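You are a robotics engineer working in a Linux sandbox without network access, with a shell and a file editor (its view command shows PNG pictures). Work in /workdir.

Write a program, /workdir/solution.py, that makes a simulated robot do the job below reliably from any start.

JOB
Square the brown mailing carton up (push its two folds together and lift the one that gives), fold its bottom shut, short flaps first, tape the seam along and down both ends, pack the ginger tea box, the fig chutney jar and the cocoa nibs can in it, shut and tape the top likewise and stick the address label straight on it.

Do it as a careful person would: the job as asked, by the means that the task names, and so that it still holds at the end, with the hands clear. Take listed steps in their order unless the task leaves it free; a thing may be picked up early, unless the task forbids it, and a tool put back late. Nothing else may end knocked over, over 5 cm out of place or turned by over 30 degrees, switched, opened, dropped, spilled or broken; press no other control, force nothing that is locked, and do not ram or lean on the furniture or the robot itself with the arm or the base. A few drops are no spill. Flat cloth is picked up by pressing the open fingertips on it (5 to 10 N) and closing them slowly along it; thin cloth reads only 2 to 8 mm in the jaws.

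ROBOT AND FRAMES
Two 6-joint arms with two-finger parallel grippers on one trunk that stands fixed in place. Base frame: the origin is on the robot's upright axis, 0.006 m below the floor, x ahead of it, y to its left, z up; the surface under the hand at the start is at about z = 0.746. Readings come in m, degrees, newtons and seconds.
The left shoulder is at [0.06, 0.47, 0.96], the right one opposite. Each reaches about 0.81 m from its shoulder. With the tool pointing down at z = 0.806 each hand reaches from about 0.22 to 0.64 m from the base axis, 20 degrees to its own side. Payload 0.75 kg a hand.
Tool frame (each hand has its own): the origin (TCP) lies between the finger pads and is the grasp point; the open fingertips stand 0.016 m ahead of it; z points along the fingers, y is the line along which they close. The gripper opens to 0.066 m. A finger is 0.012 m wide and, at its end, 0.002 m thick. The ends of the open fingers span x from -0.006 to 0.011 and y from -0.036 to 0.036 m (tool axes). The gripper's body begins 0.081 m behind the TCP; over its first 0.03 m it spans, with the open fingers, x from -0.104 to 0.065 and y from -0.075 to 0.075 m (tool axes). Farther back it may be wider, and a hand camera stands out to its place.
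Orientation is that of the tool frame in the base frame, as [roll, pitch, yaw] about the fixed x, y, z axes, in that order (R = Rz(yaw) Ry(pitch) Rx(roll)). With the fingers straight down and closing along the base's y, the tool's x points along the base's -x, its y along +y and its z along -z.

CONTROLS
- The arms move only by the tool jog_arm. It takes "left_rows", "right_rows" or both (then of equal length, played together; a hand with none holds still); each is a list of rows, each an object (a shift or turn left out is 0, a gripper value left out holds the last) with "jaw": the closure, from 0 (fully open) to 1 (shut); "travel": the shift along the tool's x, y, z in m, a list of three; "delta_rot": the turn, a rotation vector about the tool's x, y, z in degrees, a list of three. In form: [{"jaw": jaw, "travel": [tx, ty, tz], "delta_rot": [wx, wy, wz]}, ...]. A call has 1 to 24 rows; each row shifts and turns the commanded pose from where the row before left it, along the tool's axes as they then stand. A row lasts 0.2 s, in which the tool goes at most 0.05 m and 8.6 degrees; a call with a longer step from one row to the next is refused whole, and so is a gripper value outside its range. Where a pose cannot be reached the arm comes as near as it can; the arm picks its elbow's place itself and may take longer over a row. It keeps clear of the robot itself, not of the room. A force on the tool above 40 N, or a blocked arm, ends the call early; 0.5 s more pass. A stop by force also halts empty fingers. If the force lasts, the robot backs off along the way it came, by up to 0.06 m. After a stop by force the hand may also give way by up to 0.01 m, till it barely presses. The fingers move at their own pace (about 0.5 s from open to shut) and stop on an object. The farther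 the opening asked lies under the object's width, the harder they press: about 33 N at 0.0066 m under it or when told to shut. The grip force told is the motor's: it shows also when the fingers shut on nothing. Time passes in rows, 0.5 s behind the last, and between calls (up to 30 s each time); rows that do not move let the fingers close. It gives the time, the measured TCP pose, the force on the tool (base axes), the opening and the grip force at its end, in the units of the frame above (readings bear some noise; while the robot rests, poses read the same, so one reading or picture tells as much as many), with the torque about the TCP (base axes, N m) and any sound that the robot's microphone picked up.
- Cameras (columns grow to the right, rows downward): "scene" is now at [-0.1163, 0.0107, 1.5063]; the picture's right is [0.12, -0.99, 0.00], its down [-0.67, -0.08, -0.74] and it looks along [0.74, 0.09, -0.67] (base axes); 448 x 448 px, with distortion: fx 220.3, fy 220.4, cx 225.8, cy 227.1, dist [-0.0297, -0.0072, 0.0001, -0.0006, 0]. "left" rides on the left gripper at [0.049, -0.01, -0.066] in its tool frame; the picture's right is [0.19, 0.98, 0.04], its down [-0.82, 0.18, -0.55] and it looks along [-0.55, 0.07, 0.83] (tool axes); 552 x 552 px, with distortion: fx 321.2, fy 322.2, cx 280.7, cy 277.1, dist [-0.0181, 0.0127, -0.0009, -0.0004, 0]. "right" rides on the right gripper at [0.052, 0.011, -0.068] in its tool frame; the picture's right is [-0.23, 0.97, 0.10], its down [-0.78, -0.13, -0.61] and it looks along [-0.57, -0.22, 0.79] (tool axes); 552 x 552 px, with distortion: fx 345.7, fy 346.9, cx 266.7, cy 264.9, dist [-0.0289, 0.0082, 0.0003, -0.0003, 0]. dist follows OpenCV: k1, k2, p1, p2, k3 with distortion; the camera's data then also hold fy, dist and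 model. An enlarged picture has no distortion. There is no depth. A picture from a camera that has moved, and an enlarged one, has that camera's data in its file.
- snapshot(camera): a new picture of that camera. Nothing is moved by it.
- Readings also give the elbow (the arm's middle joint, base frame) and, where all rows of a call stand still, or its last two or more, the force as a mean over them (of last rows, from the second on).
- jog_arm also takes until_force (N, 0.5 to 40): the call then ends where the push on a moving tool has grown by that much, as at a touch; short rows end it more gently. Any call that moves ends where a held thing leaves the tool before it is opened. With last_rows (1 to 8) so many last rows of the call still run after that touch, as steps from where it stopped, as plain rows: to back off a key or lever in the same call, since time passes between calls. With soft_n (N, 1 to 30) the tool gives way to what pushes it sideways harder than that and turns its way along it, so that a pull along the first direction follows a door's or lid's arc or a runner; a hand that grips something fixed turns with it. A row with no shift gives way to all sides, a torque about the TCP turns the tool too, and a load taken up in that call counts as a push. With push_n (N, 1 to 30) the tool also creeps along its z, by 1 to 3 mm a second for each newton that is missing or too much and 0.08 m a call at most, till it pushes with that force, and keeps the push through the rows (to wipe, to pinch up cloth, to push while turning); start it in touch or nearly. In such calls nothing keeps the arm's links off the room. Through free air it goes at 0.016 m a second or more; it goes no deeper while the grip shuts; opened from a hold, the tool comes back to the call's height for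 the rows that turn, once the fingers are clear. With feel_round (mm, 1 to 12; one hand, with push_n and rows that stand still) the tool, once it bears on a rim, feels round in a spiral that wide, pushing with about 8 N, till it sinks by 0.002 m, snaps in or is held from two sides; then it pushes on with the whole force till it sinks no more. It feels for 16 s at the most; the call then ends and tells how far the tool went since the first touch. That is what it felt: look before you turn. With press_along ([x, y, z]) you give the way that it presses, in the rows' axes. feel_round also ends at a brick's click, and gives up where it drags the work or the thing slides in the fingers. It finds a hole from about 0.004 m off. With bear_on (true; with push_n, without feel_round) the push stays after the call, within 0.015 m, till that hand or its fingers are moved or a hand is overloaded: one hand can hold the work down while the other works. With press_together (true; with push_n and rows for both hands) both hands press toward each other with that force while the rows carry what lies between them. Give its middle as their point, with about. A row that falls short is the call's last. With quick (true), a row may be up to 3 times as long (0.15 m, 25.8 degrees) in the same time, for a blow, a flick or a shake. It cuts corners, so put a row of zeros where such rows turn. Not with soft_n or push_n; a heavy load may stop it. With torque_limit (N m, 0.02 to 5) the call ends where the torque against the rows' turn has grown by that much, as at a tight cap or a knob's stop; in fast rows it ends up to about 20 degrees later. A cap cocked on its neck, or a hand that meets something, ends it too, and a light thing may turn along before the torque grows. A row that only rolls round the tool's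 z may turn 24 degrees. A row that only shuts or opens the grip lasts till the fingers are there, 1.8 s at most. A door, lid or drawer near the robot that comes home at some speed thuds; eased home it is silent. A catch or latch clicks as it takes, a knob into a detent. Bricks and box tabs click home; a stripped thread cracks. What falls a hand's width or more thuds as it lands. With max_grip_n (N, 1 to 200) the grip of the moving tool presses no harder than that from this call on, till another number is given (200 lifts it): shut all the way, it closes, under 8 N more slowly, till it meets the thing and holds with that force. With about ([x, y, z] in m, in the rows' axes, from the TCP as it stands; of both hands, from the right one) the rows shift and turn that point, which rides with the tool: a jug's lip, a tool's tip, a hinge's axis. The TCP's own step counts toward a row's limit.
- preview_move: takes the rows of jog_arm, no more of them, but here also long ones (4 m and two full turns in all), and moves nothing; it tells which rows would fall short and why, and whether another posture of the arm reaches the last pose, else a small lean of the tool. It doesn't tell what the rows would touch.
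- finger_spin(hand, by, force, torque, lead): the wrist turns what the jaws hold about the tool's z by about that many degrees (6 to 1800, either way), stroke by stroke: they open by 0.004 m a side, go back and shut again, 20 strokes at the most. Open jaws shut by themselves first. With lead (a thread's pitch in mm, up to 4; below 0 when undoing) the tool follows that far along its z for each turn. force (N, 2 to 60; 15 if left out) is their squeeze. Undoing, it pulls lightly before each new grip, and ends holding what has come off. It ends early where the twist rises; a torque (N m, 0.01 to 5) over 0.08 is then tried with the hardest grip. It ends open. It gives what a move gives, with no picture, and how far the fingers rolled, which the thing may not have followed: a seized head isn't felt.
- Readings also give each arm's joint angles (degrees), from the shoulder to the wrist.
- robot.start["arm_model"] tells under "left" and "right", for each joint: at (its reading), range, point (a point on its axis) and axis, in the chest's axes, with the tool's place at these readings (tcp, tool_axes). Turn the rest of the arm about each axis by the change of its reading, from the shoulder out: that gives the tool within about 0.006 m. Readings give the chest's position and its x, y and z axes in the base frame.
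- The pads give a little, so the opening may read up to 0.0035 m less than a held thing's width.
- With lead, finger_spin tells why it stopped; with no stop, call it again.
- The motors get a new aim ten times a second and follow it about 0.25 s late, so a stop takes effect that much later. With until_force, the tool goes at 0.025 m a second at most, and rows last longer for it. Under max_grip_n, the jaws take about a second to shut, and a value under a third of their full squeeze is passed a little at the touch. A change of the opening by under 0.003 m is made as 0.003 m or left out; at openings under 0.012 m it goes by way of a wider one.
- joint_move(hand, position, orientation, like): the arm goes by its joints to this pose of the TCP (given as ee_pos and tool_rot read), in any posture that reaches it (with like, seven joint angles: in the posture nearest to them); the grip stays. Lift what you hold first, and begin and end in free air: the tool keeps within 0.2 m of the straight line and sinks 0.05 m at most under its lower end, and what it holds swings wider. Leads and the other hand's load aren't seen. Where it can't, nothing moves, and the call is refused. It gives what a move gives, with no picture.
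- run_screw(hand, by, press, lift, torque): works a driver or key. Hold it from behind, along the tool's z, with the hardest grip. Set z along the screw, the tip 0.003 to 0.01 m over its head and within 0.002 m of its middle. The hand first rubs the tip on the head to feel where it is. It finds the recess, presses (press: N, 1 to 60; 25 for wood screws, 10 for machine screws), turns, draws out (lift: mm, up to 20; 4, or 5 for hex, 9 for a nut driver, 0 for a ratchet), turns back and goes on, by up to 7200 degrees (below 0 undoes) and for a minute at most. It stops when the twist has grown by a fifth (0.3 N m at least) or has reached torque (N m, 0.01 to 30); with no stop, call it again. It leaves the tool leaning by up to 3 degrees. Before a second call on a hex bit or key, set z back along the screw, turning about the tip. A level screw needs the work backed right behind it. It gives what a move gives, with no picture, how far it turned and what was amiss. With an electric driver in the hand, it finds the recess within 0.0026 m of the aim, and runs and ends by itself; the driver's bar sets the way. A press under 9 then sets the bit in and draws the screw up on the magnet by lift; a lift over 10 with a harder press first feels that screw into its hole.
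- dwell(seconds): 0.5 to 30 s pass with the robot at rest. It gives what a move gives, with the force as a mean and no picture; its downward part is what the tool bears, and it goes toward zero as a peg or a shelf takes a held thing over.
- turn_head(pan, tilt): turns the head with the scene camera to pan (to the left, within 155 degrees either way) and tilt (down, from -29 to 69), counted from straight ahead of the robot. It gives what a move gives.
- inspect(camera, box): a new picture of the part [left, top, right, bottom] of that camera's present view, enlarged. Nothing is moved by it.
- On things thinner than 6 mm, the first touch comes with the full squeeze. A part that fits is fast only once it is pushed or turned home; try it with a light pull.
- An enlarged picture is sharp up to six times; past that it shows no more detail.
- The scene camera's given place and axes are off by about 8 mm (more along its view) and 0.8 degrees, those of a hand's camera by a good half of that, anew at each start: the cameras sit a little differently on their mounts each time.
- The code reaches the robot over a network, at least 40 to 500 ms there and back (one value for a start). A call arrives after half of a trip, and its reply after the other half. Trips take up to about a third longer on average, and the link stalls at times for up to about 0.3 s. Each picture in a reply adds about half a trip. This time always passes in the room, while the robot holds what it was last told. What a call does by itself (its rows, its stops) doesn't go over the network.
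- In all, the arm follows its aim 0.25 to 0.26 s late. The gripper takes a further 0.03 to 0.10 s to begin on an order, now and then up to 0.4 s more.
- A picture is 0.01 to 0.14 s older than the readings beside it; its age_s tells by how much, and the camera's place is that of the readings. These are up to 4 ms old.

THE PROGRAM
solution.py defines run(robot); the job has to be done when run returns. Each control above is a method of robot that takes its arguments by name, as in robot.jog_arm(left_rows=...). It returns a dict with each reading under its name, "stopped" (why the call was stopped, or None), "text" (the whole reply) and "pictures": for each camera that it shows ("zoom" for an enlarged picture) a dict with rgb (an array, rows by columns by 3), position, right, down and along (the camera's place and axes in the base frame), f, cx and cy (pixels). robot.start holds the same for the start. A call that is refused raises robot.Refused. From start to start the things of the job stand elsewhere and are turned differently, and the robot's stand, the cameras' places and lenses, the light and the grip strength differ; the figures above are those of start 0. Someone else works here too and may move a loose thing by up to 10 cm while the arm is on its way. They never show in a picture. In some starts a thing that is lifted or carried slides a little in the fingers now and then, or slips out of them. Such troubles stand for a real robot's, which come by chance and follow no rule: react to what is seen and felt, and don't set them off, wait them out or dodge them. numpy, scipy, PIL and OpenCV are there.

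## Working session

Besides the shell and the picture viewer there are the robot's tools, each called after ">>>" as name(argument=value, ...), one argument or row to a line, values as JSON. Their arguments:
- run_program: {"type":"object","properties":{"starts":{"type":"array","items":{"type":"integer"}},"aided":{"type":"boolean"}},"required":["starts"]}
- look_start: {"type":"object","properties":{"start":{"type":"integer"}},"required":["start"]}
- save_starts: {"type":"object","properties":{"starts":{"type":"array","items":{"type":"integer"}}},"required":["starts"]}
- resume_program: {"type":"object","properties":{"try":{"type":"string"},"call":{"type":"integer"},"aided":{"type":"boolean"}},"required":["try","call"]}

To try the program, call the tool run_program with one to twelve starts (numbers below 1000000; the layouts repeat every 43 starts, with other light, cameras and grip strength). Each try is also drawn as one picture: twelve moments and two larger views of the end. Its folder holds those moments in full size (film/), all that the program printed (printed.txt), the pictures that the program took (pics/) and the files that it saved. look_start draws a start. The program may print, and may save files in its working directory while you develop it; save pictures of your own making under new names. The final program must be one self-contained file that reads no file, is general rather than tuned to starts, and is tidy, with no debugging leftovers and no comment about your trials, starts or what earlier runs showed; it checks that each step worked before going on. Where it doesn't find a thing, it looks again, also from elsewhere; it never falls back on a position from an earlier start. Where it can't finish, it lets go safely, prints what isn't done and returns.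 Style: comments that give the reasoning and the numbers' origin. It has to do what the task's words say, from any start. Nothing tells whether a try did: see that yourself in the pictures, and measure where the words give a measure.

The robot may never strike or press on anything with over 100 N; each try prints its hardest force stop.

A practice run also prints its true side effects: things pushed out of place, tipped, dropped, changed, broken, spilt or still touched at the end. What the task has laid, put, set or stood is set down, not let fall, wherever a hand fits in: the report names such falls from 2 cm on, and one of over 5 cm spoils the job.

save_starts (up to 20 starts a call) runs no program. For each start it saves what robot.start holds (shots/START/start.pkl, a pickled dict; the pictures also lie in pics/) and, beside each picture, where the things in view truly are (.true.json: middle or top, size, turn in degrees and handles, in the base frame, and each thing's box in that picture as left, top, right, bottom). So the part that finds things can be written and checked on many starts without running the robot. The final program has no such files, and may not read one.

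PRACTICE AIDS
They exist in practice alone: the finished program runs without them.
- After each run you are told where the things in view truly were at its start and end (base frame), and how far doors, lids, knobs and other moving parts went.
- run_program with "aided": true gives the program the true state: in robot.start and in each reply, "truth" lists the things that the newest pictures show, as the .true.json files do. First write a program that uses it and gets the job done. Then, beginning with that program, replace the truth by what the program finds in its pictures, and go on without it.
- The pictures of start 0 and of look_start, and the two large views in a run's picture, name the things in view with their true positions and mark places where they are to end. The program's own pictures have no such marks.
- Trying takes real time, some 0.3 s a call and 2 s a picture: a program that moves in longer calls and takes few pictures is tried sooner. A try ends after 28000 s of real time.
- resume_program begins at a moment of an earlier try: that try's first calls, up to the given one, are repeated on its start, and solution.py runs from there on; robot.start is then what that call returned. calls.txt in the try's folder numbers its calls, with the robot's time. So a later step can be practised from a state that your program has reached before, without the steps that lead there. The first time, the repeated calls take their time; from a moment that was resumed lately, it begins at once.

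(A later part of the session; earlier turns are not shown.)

```bash
cd /workdir && cat src/1_geometry.py src/2_arms.py
```

```text
"""Squares up a flat mailing carton, shuts and tapes its bottom, packs three goods, shuts and
tapes its top and labels it.

Lengths are in m, angles in degrees and forces in N, in the base frame unless said otherwise.
Sizes of the robot come from its description and arm model; sizes of the carton, the tape gun
and the label feeder are those of the articles, measured in calibrated pictures.

From top to bottom: geometry, the arms, pictures, finding things, calibration, the hands' poses
for each step, choosing where to work, and the job.
"""
import contextlib
import copy
import functools
import itertools
from types import SimpleNamespace

import cv2
import numpy as np
from scipy.spatial.transform import Rotation


class Trouble(Exception):
    """A step cannot be done, or did not work."""


class Astray(Trouble):
    """An arm did not take the posture that was meant."""


# ---------------------------------------------------------------------------------- geometry

X, Y, Z = np.eye(3)
ZERO = np.zeros(3)
norm = np.linalg.norm
ramp = np.interp


def vec(*values):
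    return np.array(values, float)


def unit(v):
    return v / (norm(v, axis=-1, keepdims=True) + 1e-12)


def sin(angle):
    return np.sin(np.radians(angle))


def cos(angle):
    return np.cos(np.radians(angle))


def atan2(y, x):
    return np.degrees(np.arctan2(y, x))


def wrapped(angle, period=360):
    return (angle + period / 2) % period - period / 2


def heading(yaw):
    return np.stack([cos(yaw), sin(yaw), 0 * cos(yaw)], -1)


def turn(axis, angle):
    """The rotation about the axis 'x', 'y' or 'z'; an array of angles gives an array of them."""
    k = 'xyz'.index(axis)
    i, j = (k + 1) % 3, (k + 2) % 3
    R = np.zeros(np.shape(angle) + (3, 3))
    R[..., k, k] = 1
    R[..., i, i] = R[..., j, j] = cos(angle)
    R[..., j, i] = sin(angle)
    R[..., i, j] = -R[..., j, i]
    return R


def twist(vector):
    return cv2.Rodrigues(np.radians(vector))[0]


def twist_of(R):
    return Rotation.from_matrix(R).as_rotvec(degrees=True)


def tool(yaw, tilt, spin=0):
    """The tool's axes with the fingers `tilt` off straight down, pointing towards `yaw`.
    Without `spin` the jaws close level and the hand's bulky side (-x) is the upper one."""
    return turn('z', yaw) @ turn('y', 180 - tilt) @ turn('z', spin)


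class Pose:
    """A place `p` with axes `R`; for a hand also the force `push` that it exerts there."""

    def __init__(self, p=ZERO, R=np.eye(3), push=ZERO):
        self.p, self.R, self.push = np.asarray(p, float), R, push

    def __matmul__(self, other):
        """Carries a pose, a list of them or points from this frame into its parent."""
        if isinstance(other, Pose):
            return Pose(self.p + self.R @ other.p, self.R @ other.R, self.R @ other.push)
        if isinstance(other, list):
            return [self @ item for item in other]
        return self.p + other @ self.R.T

    def inverse(self):
        return Pose(-self.R.T @ self.p, self.R.T)

    def shifted(self, by, push=ZERO):
        return Pose(self.p + by, self.R, push)

    def toward(self, other, shares):
        spin = twist_of(self.R.T @ other.R)
        return [Pose(self.p + (other.p - self.p) * s, self.R @ twist(spin * s),
                     self.push + (other.push - self.push) * s) for s in shares]

    @property
    def yaw(self):
        return atan2(self.R[1, 0], self.R[0, 0])


def standing(p, yaw):
    return Pose(p, turn('z', yaw))


def block(frame, low, high):
    """An obstacle between two corners given in `frame`: (pose of its middle, half sizes)."""
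    return frame @ Pose(np.add(low, high) / 2), np.subtract(high, low) / 2


def distance_to(blocks, points):
    """How far each point is from the nearest block; negative inside one."""
    least = np.full(points.shape[:-1], 1.0)
    for pose, half in blocks:
        out = np.abs((points - pose.p) @ pose.R) - half
        outside = np.sqrt((np.maximum(out, 0) ** 2).sum(-1))
        least = np.minimum(least, outside + np.minimum(out.max(-1), 0))
    return least


def lattice(*axes):
    return np.array(list(itertools.product(*axes)), float)


# -------------------------------------------------------------------------------------- arms

# The chain of the arm model: the upper arm is cranked, and the three wrist axes meet in a point.
UPPER_ARM, CRANK, FOREARM, HAND = .3058, 11.24, .3, .1998
JOINT_LOW = vec(-175, -104, 2, -175, -105, -175)
JOINT_HIGH = vec(175, 70, 160, 175, 126, 175)
# How the soft joints lag behind their motors' aim: stiffness (N m / rad), the angle that
# friction holds back, and per m of lever of the arm's own weight, the droop and further friction.
STIFFNESS = vec(150, 265, 227, 78, 37, 10)
FRICTION = vec(.19, .25, .46, .24, .26, .2)
DROOP, DRAG = vec(0, 2, 1.25, 5, 3, 0), vec(0, 1.4, 0, 0, 0, 0)

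# The fingers end in an edge along the tool's x: its middle, and its corners on the hand's slim
# and bulky sides. Then the back of a shut finger, 0.02 m from its end.
TIP, HEEL, TOE = vec(.003, 0, .016), vec(.009, 0, .016), vec(-.003, 0, .016)
KNUCKLE = vec(.005, .011, -.004)
WIDE, AMPLE = .066, .02
NOTHING = np.zeros((0, 4))
# The hand as balls (x, y, z, radius): the rail, the camera, the housing on the bulky side with
# its bracket, the motor. Then one finger, with y counted outwards from its pad.
HAND_BALLS = np.array([(.002, y, -.086, .027) for y in (-.055, -.028, 0, .028, .055)] + [
    (.052, 0, -.08, .022), (-.09, 0, -.118, .035), (-.045, 0, -.12, .025),
    (0, 0, -.125, .036), (0, 0, -.165, .04), (0, 0, -.2, .045)])
FINGER_BALLS = np.array([(.003, .002, .011, .005), (.003, .005, -.004, .01),
                         (.003, .009, -.025, .016), (.002, .01, -.052, .026)])
# The robot's own plate with the foot of each arm on it, and then the mast of its head.
BASE = [block(Pose(), (-.2, -.61, .75), (.182, .61, .835))] + [
    block(Pose((.06, y, .8)), (-half, -half, 0), (half, half, height))
    for y in (.47, -.47) for half, height in ((.075, .12), (.055, .19))]
BODY = BASE + [block(Pose(), (-.3, -.1, .8), (-.02, .1, 1.65))]


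class Arm:
    """One arm: its kinematics, its bulk and what its motors were last told."""

    def __init__(self, side):
        self.side = side
        sign = 1 if side == 'left' else -1
        self.mirror = vec(-sign, 1, 1, -sign, 1, -sign)
        self.told = Pose((.06, .47 * sign, .96))
        self.read = np.zeros(6)         # the last readings
        self.motors = np.zeros(6)       # the angles that the motors aim at
        self.anchored = False           # whether these are known for sure
        self.q = np.zeros(6)            # the true angles that this is meant to give
        self.slide = np.zeros(6)        # which way each joint last moved, -1 to 1
        self.push = ZERO
        self.width = WIDE               # the jaws' opening as read
        self.correct()
        self.hold()

    def correct(self, offset=0, foot=Pose(), seat=Pose()):
        """Notes the true angles less the readings, and how the arm and its camera truly sit."""
        self.offset, self.shoulder, self.seat = offset, self.told @ foot, seat

    def hold(self, balls=NOTHING, weight=0, middle=ZERO, point=TIP, give=0):
        """Notes what the hand carries (tool frame), the point with which it then pushes, and how
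        far a push twists it between the jaws (rad / N m); the other way round it wedges tight."""
        self.load, self.weight, self.middle, self.point, self.give = balls, weight, middle, point, give

    def links(self, q):
        """Elbow, wrist, the tool's axes and the six joint axes, for one posture or many."""
        waist = self.shoulder.R @ turn('z', q[..., 0])
        elbow = self.shoulder.p + waist @ turn('y', q[..., 1] + CRANK) @ Z * UPPER_ARM
        fore = waist @ turn('y', q[..., 1] + q[..., 2]) @ turn('z', q[..., 3])
        R = fore @ turn('y', q[..., 4]) @ turn('z', q[..., 5])
        axes = np.stack([waist @ Z, waist @ Y, waist @ Y, fore @ Z, fore @ Y, R @ Z], -2)
        return elbow, elbow + fore @ Z * FOREARM, R, axes

    def pose_at(self, q):
        _, wrist, R, _ = self.links(q)
        return Pose(wrist + R @ Z * HAND, R)

    @property
    def aim(self):
        """Where the hand is meant to be."""
        return self.pose_at(self.q).shifted(ZERO, self.push)

    @property
    def pose(self):
        """Where the hand is."""
        return self.pose_at(self.read + self.offset)

    @property
    def height(self):
        """Of the point with which it pushes."""
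        return (self.pose @ self.point)[2]

    def as_told(self, q):
        """The pose that the robot itself takes these angles to give."""
        return self.told @ self.shoulder.inverse() @ self.pose_at(q)

    def camera(self, told, read):
        """Where the hand's camera truly was, from its told place at these readings."""
        return self.pose_at(read + self.offset) @ self.as_told(read).inverse() @ told @ self.seat

    def travel_left(self, q):
        motors = q - self.offset
        return np.minimum(motors - JOINT_LOW, JOINT_HIGH - motors).min(-1)

    def solve(self, poses, bend):
        """The postures along a way, elbow up and with the wrist bent to the side `bend` (1 or -1).
        With them, how far the way keeps from a stretched arm, a joint's end and a straight wrist
        (where two joints whirl), on the scale of a clearance: 2 mm for a degree."""
        R = self.shoulder.R.T @ np.array([pose.R for pose in poses])
        x, y, z = (self.shoulder.inverse() @ np.array([pose.p for pose in poses]) - R[..., 2] * HAND).T
        span = np.sqrt(x * x + y * y + z * z)
        slope, waist = atan2(np.hypot(x, y), z), atan2(y, x)
        upper, lower = (np.degrees(np.arccos(np.clip((a * a + span * span - b * b) / (2 * a * span), -1, 1)))
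                        for a, b in ((UPPER_ARM, FOREARM), (FOREARM, UPPER_ARM)))
        W = turn('y', -slope - lower) @ turn('z', -waist) @ R
        q = np.column_stack([waist, slope - upper - CRANK, upper + lower + CRANK,
                             atan2(bend * W[:, 1, 2], bend * W[:, 0, 2]),
                             bend * atan2(np.hypot(W[:, 0, 2], W[:, 1, 2]), W[:, 2, 2]),
                             atan2(bend * W[:, 2, 1], -bend * W[:, 2, 0])])
        leap = np.abs(np.diff(q, axis=0)).max(initial=0)
        angle = min(self.travel_left(q).min() - 2, .7 * (np.abs(q[:, 4]).min() - 4), 130 - leap)
        return q, min(.002 * angle, .595 - span.max())

    def balls(self, q, width=None, load=None):
        """Middles and radii of the balls round the load, fingers, hand, forearm and upper arm."""
        elbow, wrist, R, _ = self.links(np.atleast_2d(q))
        finger = FINGER_BALLS + vec(0, (self.width if width is None else width) / 2, 0, 0)
        hand = np.vstack([self.load if load is None else load,
                          finger, finger * vec(1, -1, 1, 1), HAND_BALLS])
        along = np.linspace(.2, 1, 5)[:, None]
        middles = [wrist[:, None] + (hand[:, :3] + Z * HAND) @ R.transpose(0, 2, 1),
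                   wrist[:, None] + (elbow - wrist)[:, None] * along,
                   elbow[:, None] + (self.shoulder.p - elbow)[:, None] * along[:3]]
        return np.concatenate(middles, 1), np.r_[hand[:, 3], np.full(8, .045)]

    def clearance(self, q, blocks, other=None, **bulk):
        """For each posture, the gap to the blocks, to the other arm and to its own links."""
        middles, radii = self.balls(q, **bulk)
        # The last eleven balls are the wrist and the links: four adjoin the hand, and one the foot.
        gap = (distance_to(blocks, middles) - radii)[:, :-1].min(1)
        pairs = [(middles[:, :-11], radii[:-11], middles[:, -7:], radii[-7:] - .01)]
        if other:
            pairs.append((middles, radii, *other.balls(other.q)))
        for a, ra, b, rb in pairs:
            apart = np.sqrt(((a[:, :, None] - b[:, None]) ** 2).sum(-1)) - ra[:, None] - rb
            gap = np.minimum(gap, apart.min((1, 2)))
        return gap

    def choose(self, ways, blocks, other=None, enough=AMPLE, **bulk):
        """Of several ways (lists of poses) the first with enough to spare in reach and room, or else
        the one with the most: its margin, the way and its postures."""
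        best = None
        for way in ways:
            options = [self.solve(way, bend) for bend in (1, -1)]
            for path, margin in sorted(options, key=lambda option: np.abs(option[0][0] - self.q).max()):
                if best is None or margin > best.margin:
                    margin = min(margin, self.clearance(path, blocks, other, **bulk).min(), AMPLE)
                    if best is None or margin > best.margin:
                        best = SimpleNamespace(margin=margin, way=way, path=path)
            if best.margin >= enough:
                break
        return best

    def lag(self, q, push):
        """By how much the joints rest short of their motors' aim."""
        elbow, wrist, R, axes = self.links(q)
        origins = np.array([self.shoulder.p, self.shoulder.p, elbow, wrist, wrist, wrist])
        pushing, bearing = (np.cross(axes, wrist + R @ (Z * HAND + point) - origins) @ force
                            for point, force in ((self.point, push), (self.middle, Z * self.weight)))
        flex = (pushing + bearing) / STIFFNESS + vec(0, 0, 0, 0, 0, self.give * max(pushing[5], 0))
        lever = (np.outer([1.6, 1.6, 0, 0, 0, 0], elbow - self.shoulder.p)
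                 + np.outer([1.2, 1.2, 1.2, 0, 0, 0], wrist - elbow) + R @ Z * .05)
        lever = np.cross(axes, lever) @ Z
        return np.degrees(flex) + DROOP * lever + (FRICTION + DRAG * abs(lever)) * self.slide

    def felt(self, direction):
        """The push that way, by the lag of the last joint: it is the softest, with the least friction."""
        free, pushing = (self.lag(self.q, push)[5] for push in (ZERO, direction))
        return (self.motors[5] - self.read[5] - free) / (pushing - free)

    def lead(self, q, push):
        """Notes the next posture and gives the motors' aim that makes up for the joints' lag."""
        # Friction takes its full value within a tenth of a degree.
        self.slide = np.clip(self.slide + 10 * (q - self.q), -1, 1)
        self.q, self.push = q, push
        return q - self.offset + self.lag(q, push)

    def row(self, motors):
        """The jog_arm row that takes the commanded pose on to these angles."""
        step = self.pose_at(self.motors).inverse() @ self.pose_at(motors)
        self.motors = motors
        return {'travel': step.p.tolist(), 'delta_rot': twist_of(step.R).tolist()}

    def rows_between(self, a, b):
        """How many rows a step takes, a little under jog_arm's 0.05 m and 8.6 degrees each."""
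        step = self.pose_at(a).inverse() @ self.pose_at(b)
        return max(norm(step.p) / .045, norm(twist_of(step.R)) / 7.8, np.abs(b - a).max() / 9)

    def restart(self):
        """After a stop, the robot commands about the pose that it has measured."""
        self.motors, self.q = self.read, self.read + self.offset
        self.slide, self.push, self.anchored = np.zeros(6), ZERO, False


class Rig:
    """Moves the two arms."""

    def __init__(self, robot):
        self.robot = robot
        self.arms = self.left, self.right = Arm('left'), Arm('right')
        self.sounds = ''
        self.dice = np.random.default_rng(0)
        self.note(robot.start)
        for arm in self.arms:
            arm.restart()

    def other(self, arm):
        return self.right if arm is self.left else self.left

    def note(self, reply):
        for arm in self.arms:
            if arm.side + '_joint angles' in reply:
                arm.read = np.delete(reply[arm.side + '_joint angles'], 2) * arm.mirror
                arm.width = reply[arm.side + '_grip_width']
        self.sounds += ''.join(line for line in reply['text'].splitlines() if 'heard' in line)
        return reply

    def call(self, control, **arguments):
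        try:
            return self.note(getattr(self.robot, control)(**arguments))
        except self.robot.Refused as refusal:
            raise Trouble(f'{control} was refused: {refusal}') from None

    def anchor(self, arm):
        """Rows are relative; a joint_move on the spot makes the commanded pose a known one.
        Close by the other arm it is refused, and has to wait."""
        motors = arm.read + arm.lag(arm.read + arm.offset, ZERO)
        pose, q = arm.as_told(motors), arm.read + arm.offset
        with contextlib.suppress(Trouble):
            self.call('joint_move', hand=arm.side, position=pose.p.tolist(),
                      orientation=Rotation.from_matrix(pose.R).as_euler('xyz', degrees=True).tolist(),
                      like=np.insert(motors * arm.mirror, 2, 0).tolist())
            arm.motors, arm.q, arm.push, arm.anchored = motors, q, ZERO, True

    def play(self, paths, width=None, **options):
        """Plays {arm: [(posture, push), ...]} together, an entry a row where the limits allow."""
        rows = {arm: [] for arm in paths}
        for entries in zip(*paths.values()):
            legs = [(arm, arm.motors, arm.lead(*entry)) for arm, entry in zip(paths, entries)]
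            parts = 1 + int(max(arm.rows_between(a, b) for arm, a, b in legs))
            for arm, a, b in legs:
                rows[arm] += [arm.row(a + (b - a) * (k + 1) / parts) for k in range(parts)]
        if width is not None:
            for arm in paths:
                rows[arm][0]['jaw'] = float(np.clip(1 - width / WIDE, 0, 1))
        for first in range(0, max(map(len, rows.values())), 24):
            reply = self.call('jog_arm', **options,
                              **{arm.side + '_rows': rows[arm][first:first + 24] for arm in paths})
            if reply['stopped']:
                for arm in paths:
                    arm.restart()
                raise Trouble(f'a move was stopped: {reply["stopped"]}')
            if 'out of reach' in reply['text']:
                break
        if 'out of reach' in reply['text'] or any(np.abs(arm.read - arm.motors).max() > 25 for arm in paths):
            for arm in paths:
                arm.restart()
                self.anchor(arm)
            raise Astray('an arm could not follow its way')

    def trace(self, ways, step=.02, width=None):
        """Takes {arm: [pose, ...]} along straight lines, in step; `step` is the way per row."""
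        lines = {arm: [arm.aim] for arm in ways}
        for poses in zip(*ways.values()):
            legs = [(lines[arm][-1], pose) for arm, pose in zip(ways, poses)]
            # A turn counts like the way of a point 0.15 m out; a push grows by 3 N a row at most.
            count = 1 + int(max(max(norm(b.p - a.p) / step, norm(b.push - a.push) / 3,
                                    norm(twist_of(a.R.T @ b.R)) / min(6, 380 * step))
                                for a, b in legs))
            for arm, (a, b) in zip(ways, legs):
                lines[arm] += a.toward(b, np.arange(1, count + 1) / count)
        paths = {}
        for arm, line in lines.items():
            path, margin = arm.solve(line, np.sign(arm.q[4]))
            if margin < -.006:
                raise Trouble(f'the {arm.side} arm cannot reach along its way')
            paths[arm] = [(q, pose.push) for q, pose in zip(path, line)][1:]
        self.play(paths, width)

    def go(self, arm, *poses, **how):
        self.trace({arm: poses}, **how)

    def both(self, pairs, **how):
        self.trace(dict(zip(self.arms, zip(*pairs))), **how)

    def jaws(self, arm, width, force=200):
        self.play({arm: [(arm.q, arm.push)]}, width, max_grip_n=force)

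    def ease(self, arm):
        """Stops making up for the elbow's friction: on a stretched arm it reads as half of the 40 N that end a move."""
        arm.slide[2] = 0
        self.play({arm: [(arm.q, arm.push)]})

    def route(self, arm, goal, blocks):
        """A clear path by the joints: straight, or else by way of one raised posture near each end."""
        def line(a, b):
            return np.linspace(a, b, 2 + int(np.abs((b - a) * vec(2, 2, 2, 1, 1, 1)).max() / 5))

        def gaps(path):
            return arm.clearance(path, blocks, self.other(arm))

        # Keep 2.5 cm off everything; near an end that is closer, no closer than that end.
        ends = np.array([arm.q, goal])
        end_gaps = gaps(ends) - .003

        def clear(a, b):
            path = line(a, b)
            from_ends = np.abs(path[:, None] - ends).max(-1)
            return (gaps(path) > np.minimum(.025, (end_gaps + .0007 * from_ends).min(1))).all()

        if clear(*ends):
            return list(ends)
        exits = [[end] for end in ends]
        for spread in (6, 12, 20, 30, 45):
            for end, found in zip(ends, exits):
                for _ in range(10):
                    via = end + spread * (self.dice.normal(size=6) * vec(1, .5, .7, 1, 1, 1)
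                                          - vec(0, 1, 0, 0, 0, 0))
                    if arm.travel_left(via) > 5 and via[2] > 25 and via[1] > -50 and clear(end, via):
                        found.append(via)
            ways = sorted(([arm.q, a, b, goal] for a, b in itertools.product(*exits)),
                          key=lambda way: norm(np.diff(way, axis=0), axis=1).sum())
            for way in ways[:20] + ways[20::1 + len(ways) // 40]:
                if clear(way[1], way[2]):
                    return way
        raise Trouble(f'the {arm.side} arm finds no clear way')

    def travel(self, arm, goal, blocks, width=None, tries=3):
        """Takes the arm to a posture through free air, easing in and out; slower with a load."""
        if len(arm.load) and width is not None:
            raise Trouble(f'the {arm.side} hand is not free')
        if not arm.anchored:
            self.anchor(arm)
        corners = self.route(arm, goal, blocks)
        fine = np.vstack([np.linspace(a, b, 8) for a, b in zip(corners, corners[1:])])
        length = np.cumsum([0] + [arm.rows_between(a, b) for a, b in zip(fine, fine[1:])])
        time = np.linspace(0, 1, 3 + int(length[-1] * (2.2 if len(arm.load) else 1.4)))[1:]
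        done = (time - np.sin(2 * np.pi * time) / 20) * length[-1]
        path = np.column_stack([ramp(done, length, joint) for joint in fine.T])
        try:
            self.play({arm: [(q, ZERO) for q in path]}, width)
        except Astray:
            # Where the wrist passes through straight, the robot may lose track; go on from there.
            if tries == 1:
                raise
            self.travel(arm, goal, blocks, width, tries - 1)
```

```bash
cd /workdir && head -c 29000 src/9_job.py
```

```text
# ----------------------------------------------------------------------------------- the job

class Job:
    """The steps. Each checks what it has done, and can be begun again after a Trouble."""

    def __init__(self, robot):
        self.rig = Rig(robot)
        self.scene = Scene(self.rig)
        self.left, self.right = self.rig.arms
        self.work = None        # the spot where the carton is to stand
        self.attempt = 0        # at the present step
        self.gun_home = None    # where the tape gun belongs
        self.feeder_home = None
        self.grasp = SAGGED     # the hand's pose in the gun's frame
        self.notches = 0        # by how many the gun presses harder than planned
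        self.sealed = None      # the rim whose seam has been taped last
        self.pinch = None       # how the hand holds the label
        self.way_back = None    # down to where the thing in the hand came from
        self.cramped = NOTHING, ()      # the room that an arm has lacked, and the things that it was to touch there

    def stages(self):
        return [('calibrate the arms', self.scene.take_bearings), ('find the things', self.scene.survey),
                ('square the carton up', self.square_up), ('stand it up', self.stand_up),
                ('fold the bottom shut', self.fold), ('tape the bottom', self.tape),
                ('lay the carton down', self.lay_down), ('set it upright', self.set_upright),
                *[(f'pack the {name}', self.pack) for name in PACKING],
                ('fold the top shut', self.fold), ('tape the top', self.tape),
                ('stick the label on', self.label), ('put the tape gun back', lambda: self.return_gun(self.gun_home))]

    def persist(self, step, tries=5):
        outer = self.attempt
        for attempt in range(tries):
            try:
                self.attempt = attempt
                if self.work:
                    self.tidy()
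                return step()
            except Trouble as trouble:
                if attempt == tries - 1:
                    raise
                print(f'Trying again, as {trouble}.')
                self.let_go()
            finally:
                self.attempt = outer

    def tidy(self):
        """Sees to goods that have toppled, and to loose things that have come to be in the way."""
        scene, (room, touched), self.cramped = self.scene, self.cramped, (NOTHING, ())
        for good in scene.goods:
            if good.upright:
                self.stand_again(good)
        moved = scene.goods_moved()
        self.clear(np.vstack([room, self.work.balls]), but=[
            *touched, *[thing for thing in (scene.gun, *scene.goods) if thing not in moved and not in_way(thing, room)]])

    def let_go(self):
        """Backs the hands off, puts what they hold back where it came from (except the label), and parks them."""
        for arm in self.rig.arms[::-1]:
            with contextlib.suppress(Trouble):
                self.rig.go(arm, arm.pose, above(arm.pose @ Pose(-.02 * Z), .04), step=.01)
                arm.anchored = False
                for _ in range(5):
                    if arm.clearance(arm.q, self.scene.blocks())[0] < .01:
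                        self.rig.go(arm, above(arm.aim @ Pose(-.008 * Z), .02), step=.01)
        for arm in self.rig.arms:
            for _ in range(3):
                with contextlib.suppress(Trouble):
                    if arm.weight and arm.width > .003:
                        self.put_down(arm, *self.way_back)
                    elif arm.weight:
                        arm.hold()
                    self.scene.park(arm)
                    break

    def enter(self, arm, ways, width=None, touched=(), enough=AMPLE):
        """Chooses one of the ways, which may touch the things `touched`, and goes to its start."""
        scene = self.scene
        choice = arm.choose(ways, BODY + scene.blocks(*touched), enough=enough, width=width)
        if choice.margin < -.004 - .002 * self.attempt:     # the balls round the arm are generous
            if choice.margin < -.006:
                free = arm.choose(ways, BODY + scene.blocks(*touched, scene.gun, *scene.goods), width=width)
                self.cramped = swept_by(arm, free.path, width), touched
            raise Trouble(f'the {arm.side} hand has no room or no reach for its way')
        scene.travel(arm, choice.path[0], width)
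        return choice.way

    def enter_carton(self, arm, ways, width=None, enough=AMPLE):
        return self.enter(arm, self.scene.carton.pose @ ways, width, [self.scene.carton], enough)

    def hover(self, arm, thing, ways):
        """Goes to the start of one of the ways (in a thing's frame) and has another look, as someone
        may have moved it or its neighbours meanwhile. Gives the way that it has chosen."""
        for slack in (.015, .02, .03, .03):     # the cameras may also just differ
            planned = thing.pose
            way = self.enter(arm, planned @ ways, WIDE, [thing], .01)
            self.scene.find(thing, arm)
            if not self.scene.goods_moved(thing) and apart(planned, thing.pose) < slack:
                if norm(arm.aim.p - way[0].p) > .001:       # it has made way for the scene camera
                    self.enter(arm, [way], WIDE, [thing])
                return planned.inverse() @ way
        raise Trouble(f'the {thing.name} does not stay in one place')

    def pick(self, arm, good, grasps):
        for _ in range(2):      # it may still be moved while the hand comes down
            way = self.hover(arm, good, descents(grasps))
            self.rig.go(arm, good.pose @ way[1], step=.012)
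            seen = self.scene.look(good, good.pose, arm=arm)
            if seen.quality > FAINT and apart(seen.pose, good.pose) < .015:
                break
        grasp, way, half = as_held(good, way[-1]), good.pose @ way, good.blocks()[0][1]
        self.rig.go(arm, way[-1], step=.012)
        self.grip(arm, good, good.seen.width, 12)
        balls = np.array([(x, 0, z, half[1]) for x in (half[1] - half[0], half[0] - half[1]) for z in (.02, .04)])
        arm.hold(carried(balls, grasp), 1)
        self.way_back = good, [way]
        self.rig.go(arm, *way[1::-1], step=.015)
        return grasp

    def grip(self, arm, thing, width, force):
        if arm.pose.p[2] > arm.aim.p[2] + .012:
            raise Trouble(f'a finger has come down on top of the {thing.name}')
        self.rig.jaws(arm, 0, force)
        if not .7 * width < arm.width < 1.2 * width:
            self.rig.jaws(arm, WIDE)
            raise Trouble(f'the jaws did not close on the {thing.name}')

    def put_down(self, arm, thing, ways, gap=.03, into=None):
        """Sets what the hand holds down along one of the ways, with a light push so that it does
        not fall, opens by `gap` and comes back. Gives the hand's pose down there."""
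        way = self.enter(arm, ways, touched=[thing, into], enough=.008)
        if into:
            self.make_sure()
        self.rig.go(arm, *way[1:-1], way[-1].shifted(ZERO, -Z * (1 + arm.weight)), step=.009)
        if arm.width < .01:
            raise Trouble(f'the {thing.name} has slipped out of the hand')
        self.rig.jaws(arm, arm.width + gap)
        arm.hold()
        self.rig.go(arm, above(way[-1], .02), *[pose for pose in way[::-1] if pose.p[2] > way[-1].p[2] + .05], step=.015)
        return way[-1]

    def feel_down(self, arm):
        """Lowers the hand in small steps till it follows no more: a picture tells a height only to 0.01 m."""
        for _ in range(14):
            height = arm.height
            self.rig.go(arm, above(arm.aim, -.0025))
            if arm.height > height - .001:
                break
        return arm.aim

    def draw_out(self, box):
        """Where the robot's plate leaves no room for a finger beside the box, slides it out with the
        fingertips on its top. It goes mostly lengthwise, as it would tip across its width."""
        def room(move):
            return distance_to(blocks, points_in(box.blocks(box.pose.shifted(move)))).min()

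        for force in range(1, 7):
            if distance_to(BASE, box.pose @ lattice((0,), (-.068, .068), (.07,))).min() > 0:
                return
            blocks, inward = BODY + self.scene.blocks(box), -np.sign(box.pose.R[0, 1])
            ways = descents([touching((0, .008 * inward, box.seen.height + .012), tool(yaw, tilt))
                             for tilt in (0, 10, -10) for yaw in (90, -90)])
            arm = max(self.rig.arms, key=lambda arm: arm.choose(box.pose @ ways, blocks, width=WIDE).margin)
            self.scene.park(self.rig.other(arm))
            way, before = self.hover(arm, box, ways), box.pose
            move = max(lattice((-.065, .065), (-.035, 0, .035), (0,)) @ before.R.T, key=room)
            self.rig.go(arm, *before @ way[1:], step=.01)
            hand = self.feel_down(arm)
            self.rig.go(arm, hand.shifted(ZERO, -force * Z), hand.shifted(move, 2 * unit(move) - force * Z),
                        hand.shifted(move), *[pose.shifted(move) for pose in before @ way[1::-1]], step=.008)
            box.seen.pose = before.shifted(move)
            self.scene.find(box, arm)
        raise Trouble(f'the {box.name} does not come away from the robot')

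    def carrier(self, good, places, kinds=None):
        """The hand, and which of the `kinds` of grasps, that can best take an article to one of the
        places, the earlier in the list the better."""
        def ways(grasp):
            return descents([place @ grasp for place in places])

        blocks, plans = BODY + self.scene.blocks(good), [SimpleNamespace(margin=-1)]
        for arm, grasps in itertools.product(self.rig.arms, kinds or [goods_grasps(good, tilt) for tilt in (0, 18, 32)]):
            pick = arm.choose(good.pose @ descents(grasps), blocks, width=WIDE, enough=.01)
            if pick.margin > -.003 * self.attempt and places:
                options = ways(as_held(good, good.pose.inverse() @ pick.way[-1]))
                put = arm.choose(options, blocks, enough=.008, width=WIDE)
                plans.append(SimpleNamespace(margin=min(pick.margin, put.margin, .008) - 1e-5 * options.index(put.way),
                                             arm=arm, grasps=grasps, ways=ways))
        return max(plans, key=lambda plan: plan.margin)

    def carry(self, good, plan):
        if plan.margin < -.015:
            raise Trouble(f'no hand can move the {good.name}')
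        scene = self.scene
        scene.park(self.rig.other(plan.arm))
        grasp = self.pick(plan.arm, good, plan.grasps)
        place = self.put_down(plan.arm, good, plan.ways(grasp)) @ grasp.inverse()
        if place.R[2, 2] < .5:      # it has been stood up
            scene.replace(good, good.upright)
            good, place = good.upright, Pose((*(place @ grasp.p)[:2], scene.table))
        good.seen.pose = place
        scene.find(good, plan.arm)

    def stand_again(self, good):
        """Takes a toppled jar or can leaning one way, and stands it up by leaning the other way.
        If it lies the wrong way round for that, it is first laid crosswise between the arms."""
        def uprighting():
            on_foot = Pose((-good.seen.width / 2, 0, good.seen.height / 2), turn('y', 90))
            return self.carrier(good, [place @ on_foot for place in places],
                                [toppled_grasps(good, tilt, [180 * (tilt < 0)]) for tilt in (-40, -30, 50)])

        places = places_for(self.scene, good, NOTHING, self.work.pose)
        if uprighting().margin < -.002:
            self.carry(good, self.carrier(good, [standing(place.p, yaw) for place in midway(places) for yaw in (90, -90)],
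                                          [toppled_grasps(good, tilt) for tilt in (0, 20, -20, 40, -40)]))
        self.carry(good, uprighting())

    def bring(self, good, keep_clear=NOTHING, waiting=()):
        """Takes an article to a free place outside the balls `keep_clear`. If it is hemmed in, it has to wait
        till its nearest neighbour is gone; if neither hand reaches both places, it is set down between them."""
        def distance(other):
            return 1 if other in (good, *waiting) else norm(other.pose.p - good.pose.p)

        if good.turned:
            self.draw_out(good)
        places = places_for(self.scene, good, keep_clear, self.work.pose)
        plan, neighbour = self.carrier(good, places), min(self.scene.goods, key=distance)
        if plan.margin < .002 and distance(neighbour) < .12:
            self.bring(neighbour, np.vstack([keep_clear, (*good.pose.p, .09)]), (good, *waiting))
            return self.bring(good, keep_clear, waiting)
        if plan.margin < -.002:
            self.carry(good, self.carrier(good, midway(places_for(self.scene, good, NOTHING, self.work.pose))))
            plan = self.carrier(good, places)
        self.carry(good, plan)

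    def clear(self, balls, but=()):
        """Moves the loose things that are among the balls; a second round is for those that come there meanwhile."""
        scene = self.scene
        if in_way(scene.gun, balls) and scene.gun not in but:
            place = place_for_gun(scene, balls)
            self.take_gun()
            self.lay_gun(place)
        for good in 2 * sorted(scene.goods, key=lambda good: -good.pose.p[1]):
            if in_way(good, balls) and good not in but:
                self.bring(good, balls)

    def drag(self, goal, force):
        """Slides the flat carton, with a hand near each fold. If the left one does not reach it
        yet, the right one brings the left fold nearer, by 0.08 m at a time, as it cannot steer alone."""
        scene, here, end = self.scene, self.scene.carton.pose, goal
        ways = {self.left: dragging([.03 - END], [0], ((0, 20), (20, 35), (20, 48), (10, 58))),
                self.right: dragging((.17, .12), (0, .04, .1))}
        ways = {arm: [way + here.inverse() @ goal @ way for way in options] for arm, options in ways.items()}
        if self.left.choose(here @ ways[self.left], BODY + scene.blocks(scene.carton), width=0).margin < 0:
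            ways = {self.right: dragging((.05 - END, 0, SIDE), [0])}
            move = goal @ (-END * X) - here @ (-END * X)
            end = here.shifted(unit(move) * min(.08, norm(move)))
            scene.park(self.left)
        hands = {arm: here.inverse() @ self.enter_carton(arm, options, 0, .008)[1] for arm, options in ways.items()}
        if not scene.moved(scene.carton, .012) and not scene.goods_moved():
            self.rig.trace({arm: [here @ above(pose, .015), here @ pose] for arm, pose in hands.items()}, .012)
            pull = 3 * unit(end.p - here.p) - force * Z
            self.rig.trace({arm: [(spot @ pose).shifted(ZERO, pull) for spot in sliding(here, end)]
                            + [end @ pose, end @ above(pose, .09)] for arm, pose in hands.items()}, .012)
            scene.carton.seen.pose = end
        if self.left not in hands:
            scene.park(self.right)
        scene.find(scene.carton)

    def shove_feeder(self, goal):
        """It is so heavy that the robot's force limit may end a push early."""
        scene, feeder = self.scene, self.scene.feeder
        for _ in range(4):
            scene.find(feeder)
            distance = (feeder.pose.inverse() @ goal.p)[0]
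            if abs(distance) < .02:
                return
            arm = self.left if distance > 0 else self.right
            choice = arm.choose(feeder.pose @ shoving(distance), BODY + scene.blocks(feeder, *scene.goods), width=WIDE)
            path = [(*pose.p, .08) for pose in feeder.pose.toward(goal, (.5, 1))]
            self.clear(np.vstack([swept_by(arm, choice.path, WIDE), path, self.work.balls]))
            scene.park(self.rig.other(arm))
            self.rig.go(arm, *self.enter(arm, [choice.way], WIDE, [feeder])[1:], step=.004)
            scene.park(arm)
            feeder.seen.pose @= Pose(X * distance)
        raise Trouble('the label feeder does not slide')

    def make_sure(self):
        """A look at the carton when the hands have come. They hide much of it, so small differences mean nothing."""
        if self.scene.moved(self.scene.carton, .03):
            raise Trouble('the carton has been moved')

    def raised(self):
        return getattr(self.scene.carton.seen, 'skew', FLAT)

    def make_room(self):
        """Clears the way and slides the flat carton till it can be opened. Ends with the hands
        over its folds, and gives their ways."""
        scene = self.scene
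        if not self.work:
            self.feeder_home, self.work = scene.feeder.pose, plan_work(scene)
        if self.work.feeder is not self.feeder_home:
            self.persist(lambda: self.shove_feeder(self.work.feeder))
        for count in range(9):
            # Once it is partly raised, sliding would press it flat again.
            spot = opening_spot(scene, .005 + .002 * count + .0005 * (self.raised() - FLAT))
            self.clear(np.vstack([spot.balls, self.work.balls]))
            if spot.pose is not scene.carton.pose:
                self.drag(spot.pose, min(7 + count, 11))
                continue
            ways = [self.enter_carton(arm, [way], WIDE) for arm, way in zip(self.rig.arms, opening())]
            if not scene.moved(scene.carton, .012) and not scene.goods_moved():
                return ways
        raise Trouble('the carton does not come to where it can be opened')

    def expect(self, state):
        """Checks that the carton has come into a new state. Away from where the hands have left it,
        other edges may mimic that state, so there the old one has to fit worse."""
        scene = self.scene
        seen = scene.sight(state)
        if seen.quality > SURE and apart(seen.pose, state.pose) < .04:
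            scene.carton, state.seen = state, seen
            return
        if state.model is scene.carton.model or scene.sight(scene.carton).quality < max(seen.quality, FAINT):
            scene.carton = state
        scene.find(scene.carton)
        if scene.carton is not state:
            raise Trouble('the carton has stayed as it was')

    def lying(self, pose, near):
        return Thing('carton', lying_carton, lying_room, pose, 20, skew=(70, 105), near=(near, near))

    def standing(self, pose, rim, **folds):
        folds = folds or dict.fromkeys(('left', 'right', 'near', 'far'), (-15, 15))
        return Thing('carton', standing_carton, standing_room, pose, 20, rim=(rim, rim), skew=(72, 102), **folds)

    def square_up(self):
        rig, scene = self.rig, self.scene
        scene.find(scene.carton)
        ways = self.make_room()
        frame, hands = scene.carton.pose, functools.partial(raising, tilt=(33, 25, 40)[self.attempt % 3])
        start = max(FLAT, self.raised() - 1.5)
        scene.carton.sizes['skew'] = FLAT, 95     # should it slip, it stays partly raised
        rig.both(frame @ [hands(start, gap=.008)], step=.01)
        # The left hand gives way a little, so that its joints' friction helps it to hold.
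        touch, frame = frame @ Pose(X * .004), frame @ Pose(X * -.002)
        rig.both([touch @ hands(start, 3), frame @ hands(start, SQUEEZE)], step=.003)
        rig.both(frame @ [hands(angle, SQUEEZE) for angle in (2.3, 3, 4, 5, 6, 8, *np.linspace(10, 102.5, 38)) if angle > start])
        rig.go(self.left, *ways[0][-2:])
        # Card springs back by some 45 degrees, so it is bent past square by as much.
        rig.go(self.right, *[frame @ hands(angle, SQUEEZE)[1] for angle in np.linspace(105, 134, 12)])
        rig.call('dwell', seconds=4)
        back = [frame @ hands(angle)[1].shifted(X * WIDTH * (cos(125) - cos(134))) for angle in range(125, 80, -5)]
        rig.go(self.right, *back, back[-1].shifted(frame.R @ (.05, 0, .06)))
        self.expect(self.lying(frame @ Pose(X * .015), -TUBE))

    def roll(self, roll, result):
        """Takes the carton between the hands, rolls it over and sets it down as the Thing `result`."""
        rig, scene = self.rig, self.scene
        before, after, angle = roll
        seen = scene.carton.seen
        lean = X * cos(seen.skew) * (before.p[2] if scene.carton.model is lying_carton else before.p[1])
        ways = rolling(seen.pose @ before.shifted(lean), result.pose @ after, angle)
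        pairs = [*zip(*[self.enter(*choice, [scene.carton]) for choice in zip(rig.arms, ways, (WIDE, 0))])]
        self.make_sure()
        rig.both(pairs[1:2])
        rig.both(pairs[2:3], step=.005)
        rig.both(pairs[3:-3], step=.015)
        rig.both(pairs[-3:-1], step=.007)
        rig.both(pairs[-1:])
        self.expect(result)

    def stand_up(self):
        self.roll(STAND_UP, self.standing(self.work.pose, BOTTOM_UP))

    def lay_down(self):
        self.roll(LAY_DOWN, self.lying(self.work.pose @ ON_ITS_SIDE, -WALL / 2))

    def set_upright(self):
        self.roll(SET_UPRIGHT, self.standing(self.work.pose, UPRIGHT))

    def settle(self, slack):
        """Slides the standing carton back to its spot if it has strayed, which also squares it."""
        seen = self.scene.carton.seen
        if apart(seen.pose, self.work.pose) > slack or abs(seen.skew - 90) > 6:
            result, axis = copy.deepcopy(self.scene.carton), Pose(Z * (seen.rim - .028))
            result.seen.pose = self.work.pose
            self.roll((axis, axis, 0), result)

    def see_flaps(self):
        scene = self.scene
        scene.carton = self.standing(scene.carton.pose, scene.carton.seen.rim, near=(-15, 90), far=(-15, 90))
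        scene.find(scene.carton)
        return scene.carton.seen

    def fold_three(self, frame, rim):
        """Both short flaps at once, so that their pushes cancel. The right hand then wedges them
        down while the left one folds the near flap, which locks them."""
        rig, left, right = self.rig, self.left, self.right
        folder, _ = (frame.R.T @ self.enter_carton(arm, ways, WIDE, .01)[0].R for arm, ways in zip(rig.arms, folding(rim)))
        self.make_sure()
        rig.both(zip(*frame @ [sweeping(short_flap, rim, -1, folder), sweeping(short_flap, rim, 1, WEDGE)]))
        rig.go(right, *frame @ [wedging(rim, -.001, (-2, 0, -1.5)), wedging(rim, .016, -2.5 * Z)], step=.004)
        off = short_flap(rim, -1, folder, 60, .02)
        rig.go(left, *frame @ [short_flap(rim, -1, folder, 80), off], step=.01)
        rig.go(left, *frame @ [off.shifted((-.04, 0, .06)), *sweeping(long_flap, rim, -1, folder)], width=0)
        rig.jaws(right, .04)
        rig.go(right, *frame @ [wedging(rim, -.095), wedging(rim, -.11).shifted(.06 * X)])
        rig.go(left, *frame @ closing(long_flap, rim, -1, folder)[::-1])

    def fold_far_flap(self, frame, rim):
        """It takes some 5 N, more than friction holds the carton with, so the right hand backs it."""
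        rig, left, right = self.rig, self.left, self.right
        far, near = (self.enter_carton(*choice, .01) for choice in zip(rig.arms, folding(rim)[2:], (0, WIDE)))
        flap = long_flap, rim, 1, frame.R.T @ far[0].R
        rig.go(right, *near[1:])
        rig.jaws(right, BACKING_JAWS, 12)
        rig.go(left, *frame @ (sweeping(*flap) + closing(*flap)[::-1]))
        rig.go(left, left.aim.shifted(frame.R @ (-.08, 0, .02)))
        rig.jaws(right, WIDE)
        rig.go(right, *near[::-1])
        with contextlib.suppress(Trouble):      # this only frees the view
            rig.go(right, near[0].shifted(frame.R @ (.13, .04, .06)))

    def fold(self):
        self.see_flaps()
        self.settle(.015)
        before = self.scene.carton.seen
        if before.near < 30:
            self.fold_three(before.pose, before.rim)
        self.fold_far_flap(before.pose, before.rim)
        # Once folded, the far flap is seen edge on and may be missed; it has given way if the carton has not.
        after = self.see_flaps()
        if after.near < 30 or after.far < 30 and apart(before.pose, after.pose) > .025:
            raise Trouble('the carton has slid away from under the fingers')

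    def take_gun(self):
        gun, right = self.scene.gun, self.right
        way = self.hover(right, gun, gun_ways())
        way, self.gun_home = gun.pose @ way, self.gun_home or gun.pose
        self.rig.go(right, above(way[-1], .04), way[-1], step=.012)
        # Under the full grip it would stop somewhere short of sagging all the way.
        self.grip(right, gun, .022, 16)
        self.hold_gun(SAGGED)
        self.rig.go(right, *way[-2::-1], step=.012)
        self.rig.jaws(right, 0)

    def lay_gun(self, place):
        self.gauge_gun()
        self.put_down(self.right, self.scene.gun, laying(place, self.grasp), WIDE)
        self.scene.gun.seen.pose = place
        self.scene.find(self.scene.gun, self.right)

    def return_gun(self, place):
        gun = self.scene.gun
        if not len(self.right.load):
            self.scene.find(gun)
            if apart(gun.pose, place) < .035:
                return
            self.take_gun()
        self.lay_gun(place)
        if apart(gun.pose, place) > .035:
            raise Trouble('the tape gun is not back in its place')

    def hold_gun(self, grasp):
        self.grasp, self.way_back = grasp, (self.scene.gun, laying(self.scene.gun.pose, grasp))
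        self.right.hold(carried(GUN_BALLS, grasp), 3.4, grasp.inverse() @ ROLL, grasp.inverse() @ ROLLER, .23)

    def gauge_gun(self):
        """Measures how the gun sits in the jaws, holding it so that the camera looks across them."""
        scene, right = self.scene, self.right
        self.enter(right, [[standing((x, y, scene.table + z), yaw) @ Pose(R=turn('y', slope) @ turn('x', 90)) @ self.grasp]
                           for slope, yaw, z, y, x in lattice((112, 100), (-70, -85), (.3, .42), (-.5, -.42), (.4, .45))],
                   touched=[scene.gun])
        outline = Outline(held_gun, right.pose @ self.grasp.inverse() @ IN_JAWS, x=.03, y=.035, yaw=20, flex=6)
        seen = outline.fit([scene.zoom(outline.extent)])
        if seen.quality > .45:      # the hand hides much of it
            self.hold_gun(IN_JAWS @ seen.pose.inverse() @ right.pose)

    def roll_tape(self, run, sound='rip', anew=False):
        """Takes the gun through a run, and tells whether the tape was heard. It sticks only where the
        roller bears on it, with a rip every 20 mm or so. Failing that, presses a notch harder
        from here on: at the run's end, which lays the slack tape too, or all `anew`."""
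        def harder(pose):
            more = self.notches * unit(pose.push)
            return pose.shifted(.0012 * more, pose.push + .4 * more)

        for self.notches in range(self.notches, self.notches + 5):
            since = len(self.rig.sounds)
            self.rig.go(self.right, *map(harder, run), step=.005)
            if any(word in self.rig.sounds[since:] for word in (sound, 'snap')):
                return True
            run = run if anew else run[-1:]
        return False

    def lay_strip(self):
        """Tells whether the strip was heard to run in one piece up the right wall and along the seam."""
        rig, scene, left, right = self.rig, self.scene, self.left, self.right
        frame, rim = scene.carton.pose, scene.carton.seen.rim
        way = self.enter_carton(left, straddling(rim), WIDE)
        self.make_sure()
        rig.go(left, *way[1:], step=.008)
        # The tape takes only near the seam, and the gun may twist off it to either side.
        seam = frame @ Pose(Y * (0, .007, -.007)[self.attempt % 3])
        options = [taping(seam, rim, self.grasp, slope) for slope in (34, 36, 38, 40)]
        ways = [*map(joined, options)]
        runs = options[ways.index(self.enter(right, ways, touched=[scene.carton, scene.gun], enough=-.003))]
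        rig.go(right, runs['near'][1], step=.012)
        self.notches = 0
        begun = self.roll_tape(runs['right end'], anew=True) and self.roll_tape(runs['right edge'])
        rig.sounds = ''
        if not (begun and self.roll_tape(runs['right seam'])):
            raise Trouble('the tape does not stick')
        # The tape holds the flaps by now, so the left hand can get out of its path.
        rig.go(left, above(left.aim, .04).shifted(frame.R @ (-.04, 0, 0)))
        rig.go(left, *self.enter_carton(left, cornering(rim), 0, .006)[1:], step=.008)
        rig.ease(left)
        checks, heights = zip(*[(self.roll_tape([pose]), right.height) for pose in runs['left seam']])
        # The roller drops by 15 mm or more as it leaves the top.
        for pose in runs['left edge']:
            if right.height > heights[-2] - .009:
                rig.go(right, pose, step=.005)
        whole = all(checks) and 'snap' not in rig.sounds
        # This way round the gun has up to 10 degrees of play in the jaws. The hand takes that up
        # by turning, till the roller is felt to bear; less will do where the tape is heard.
        play = 0
        for pose, firm in zip(runs['l
```

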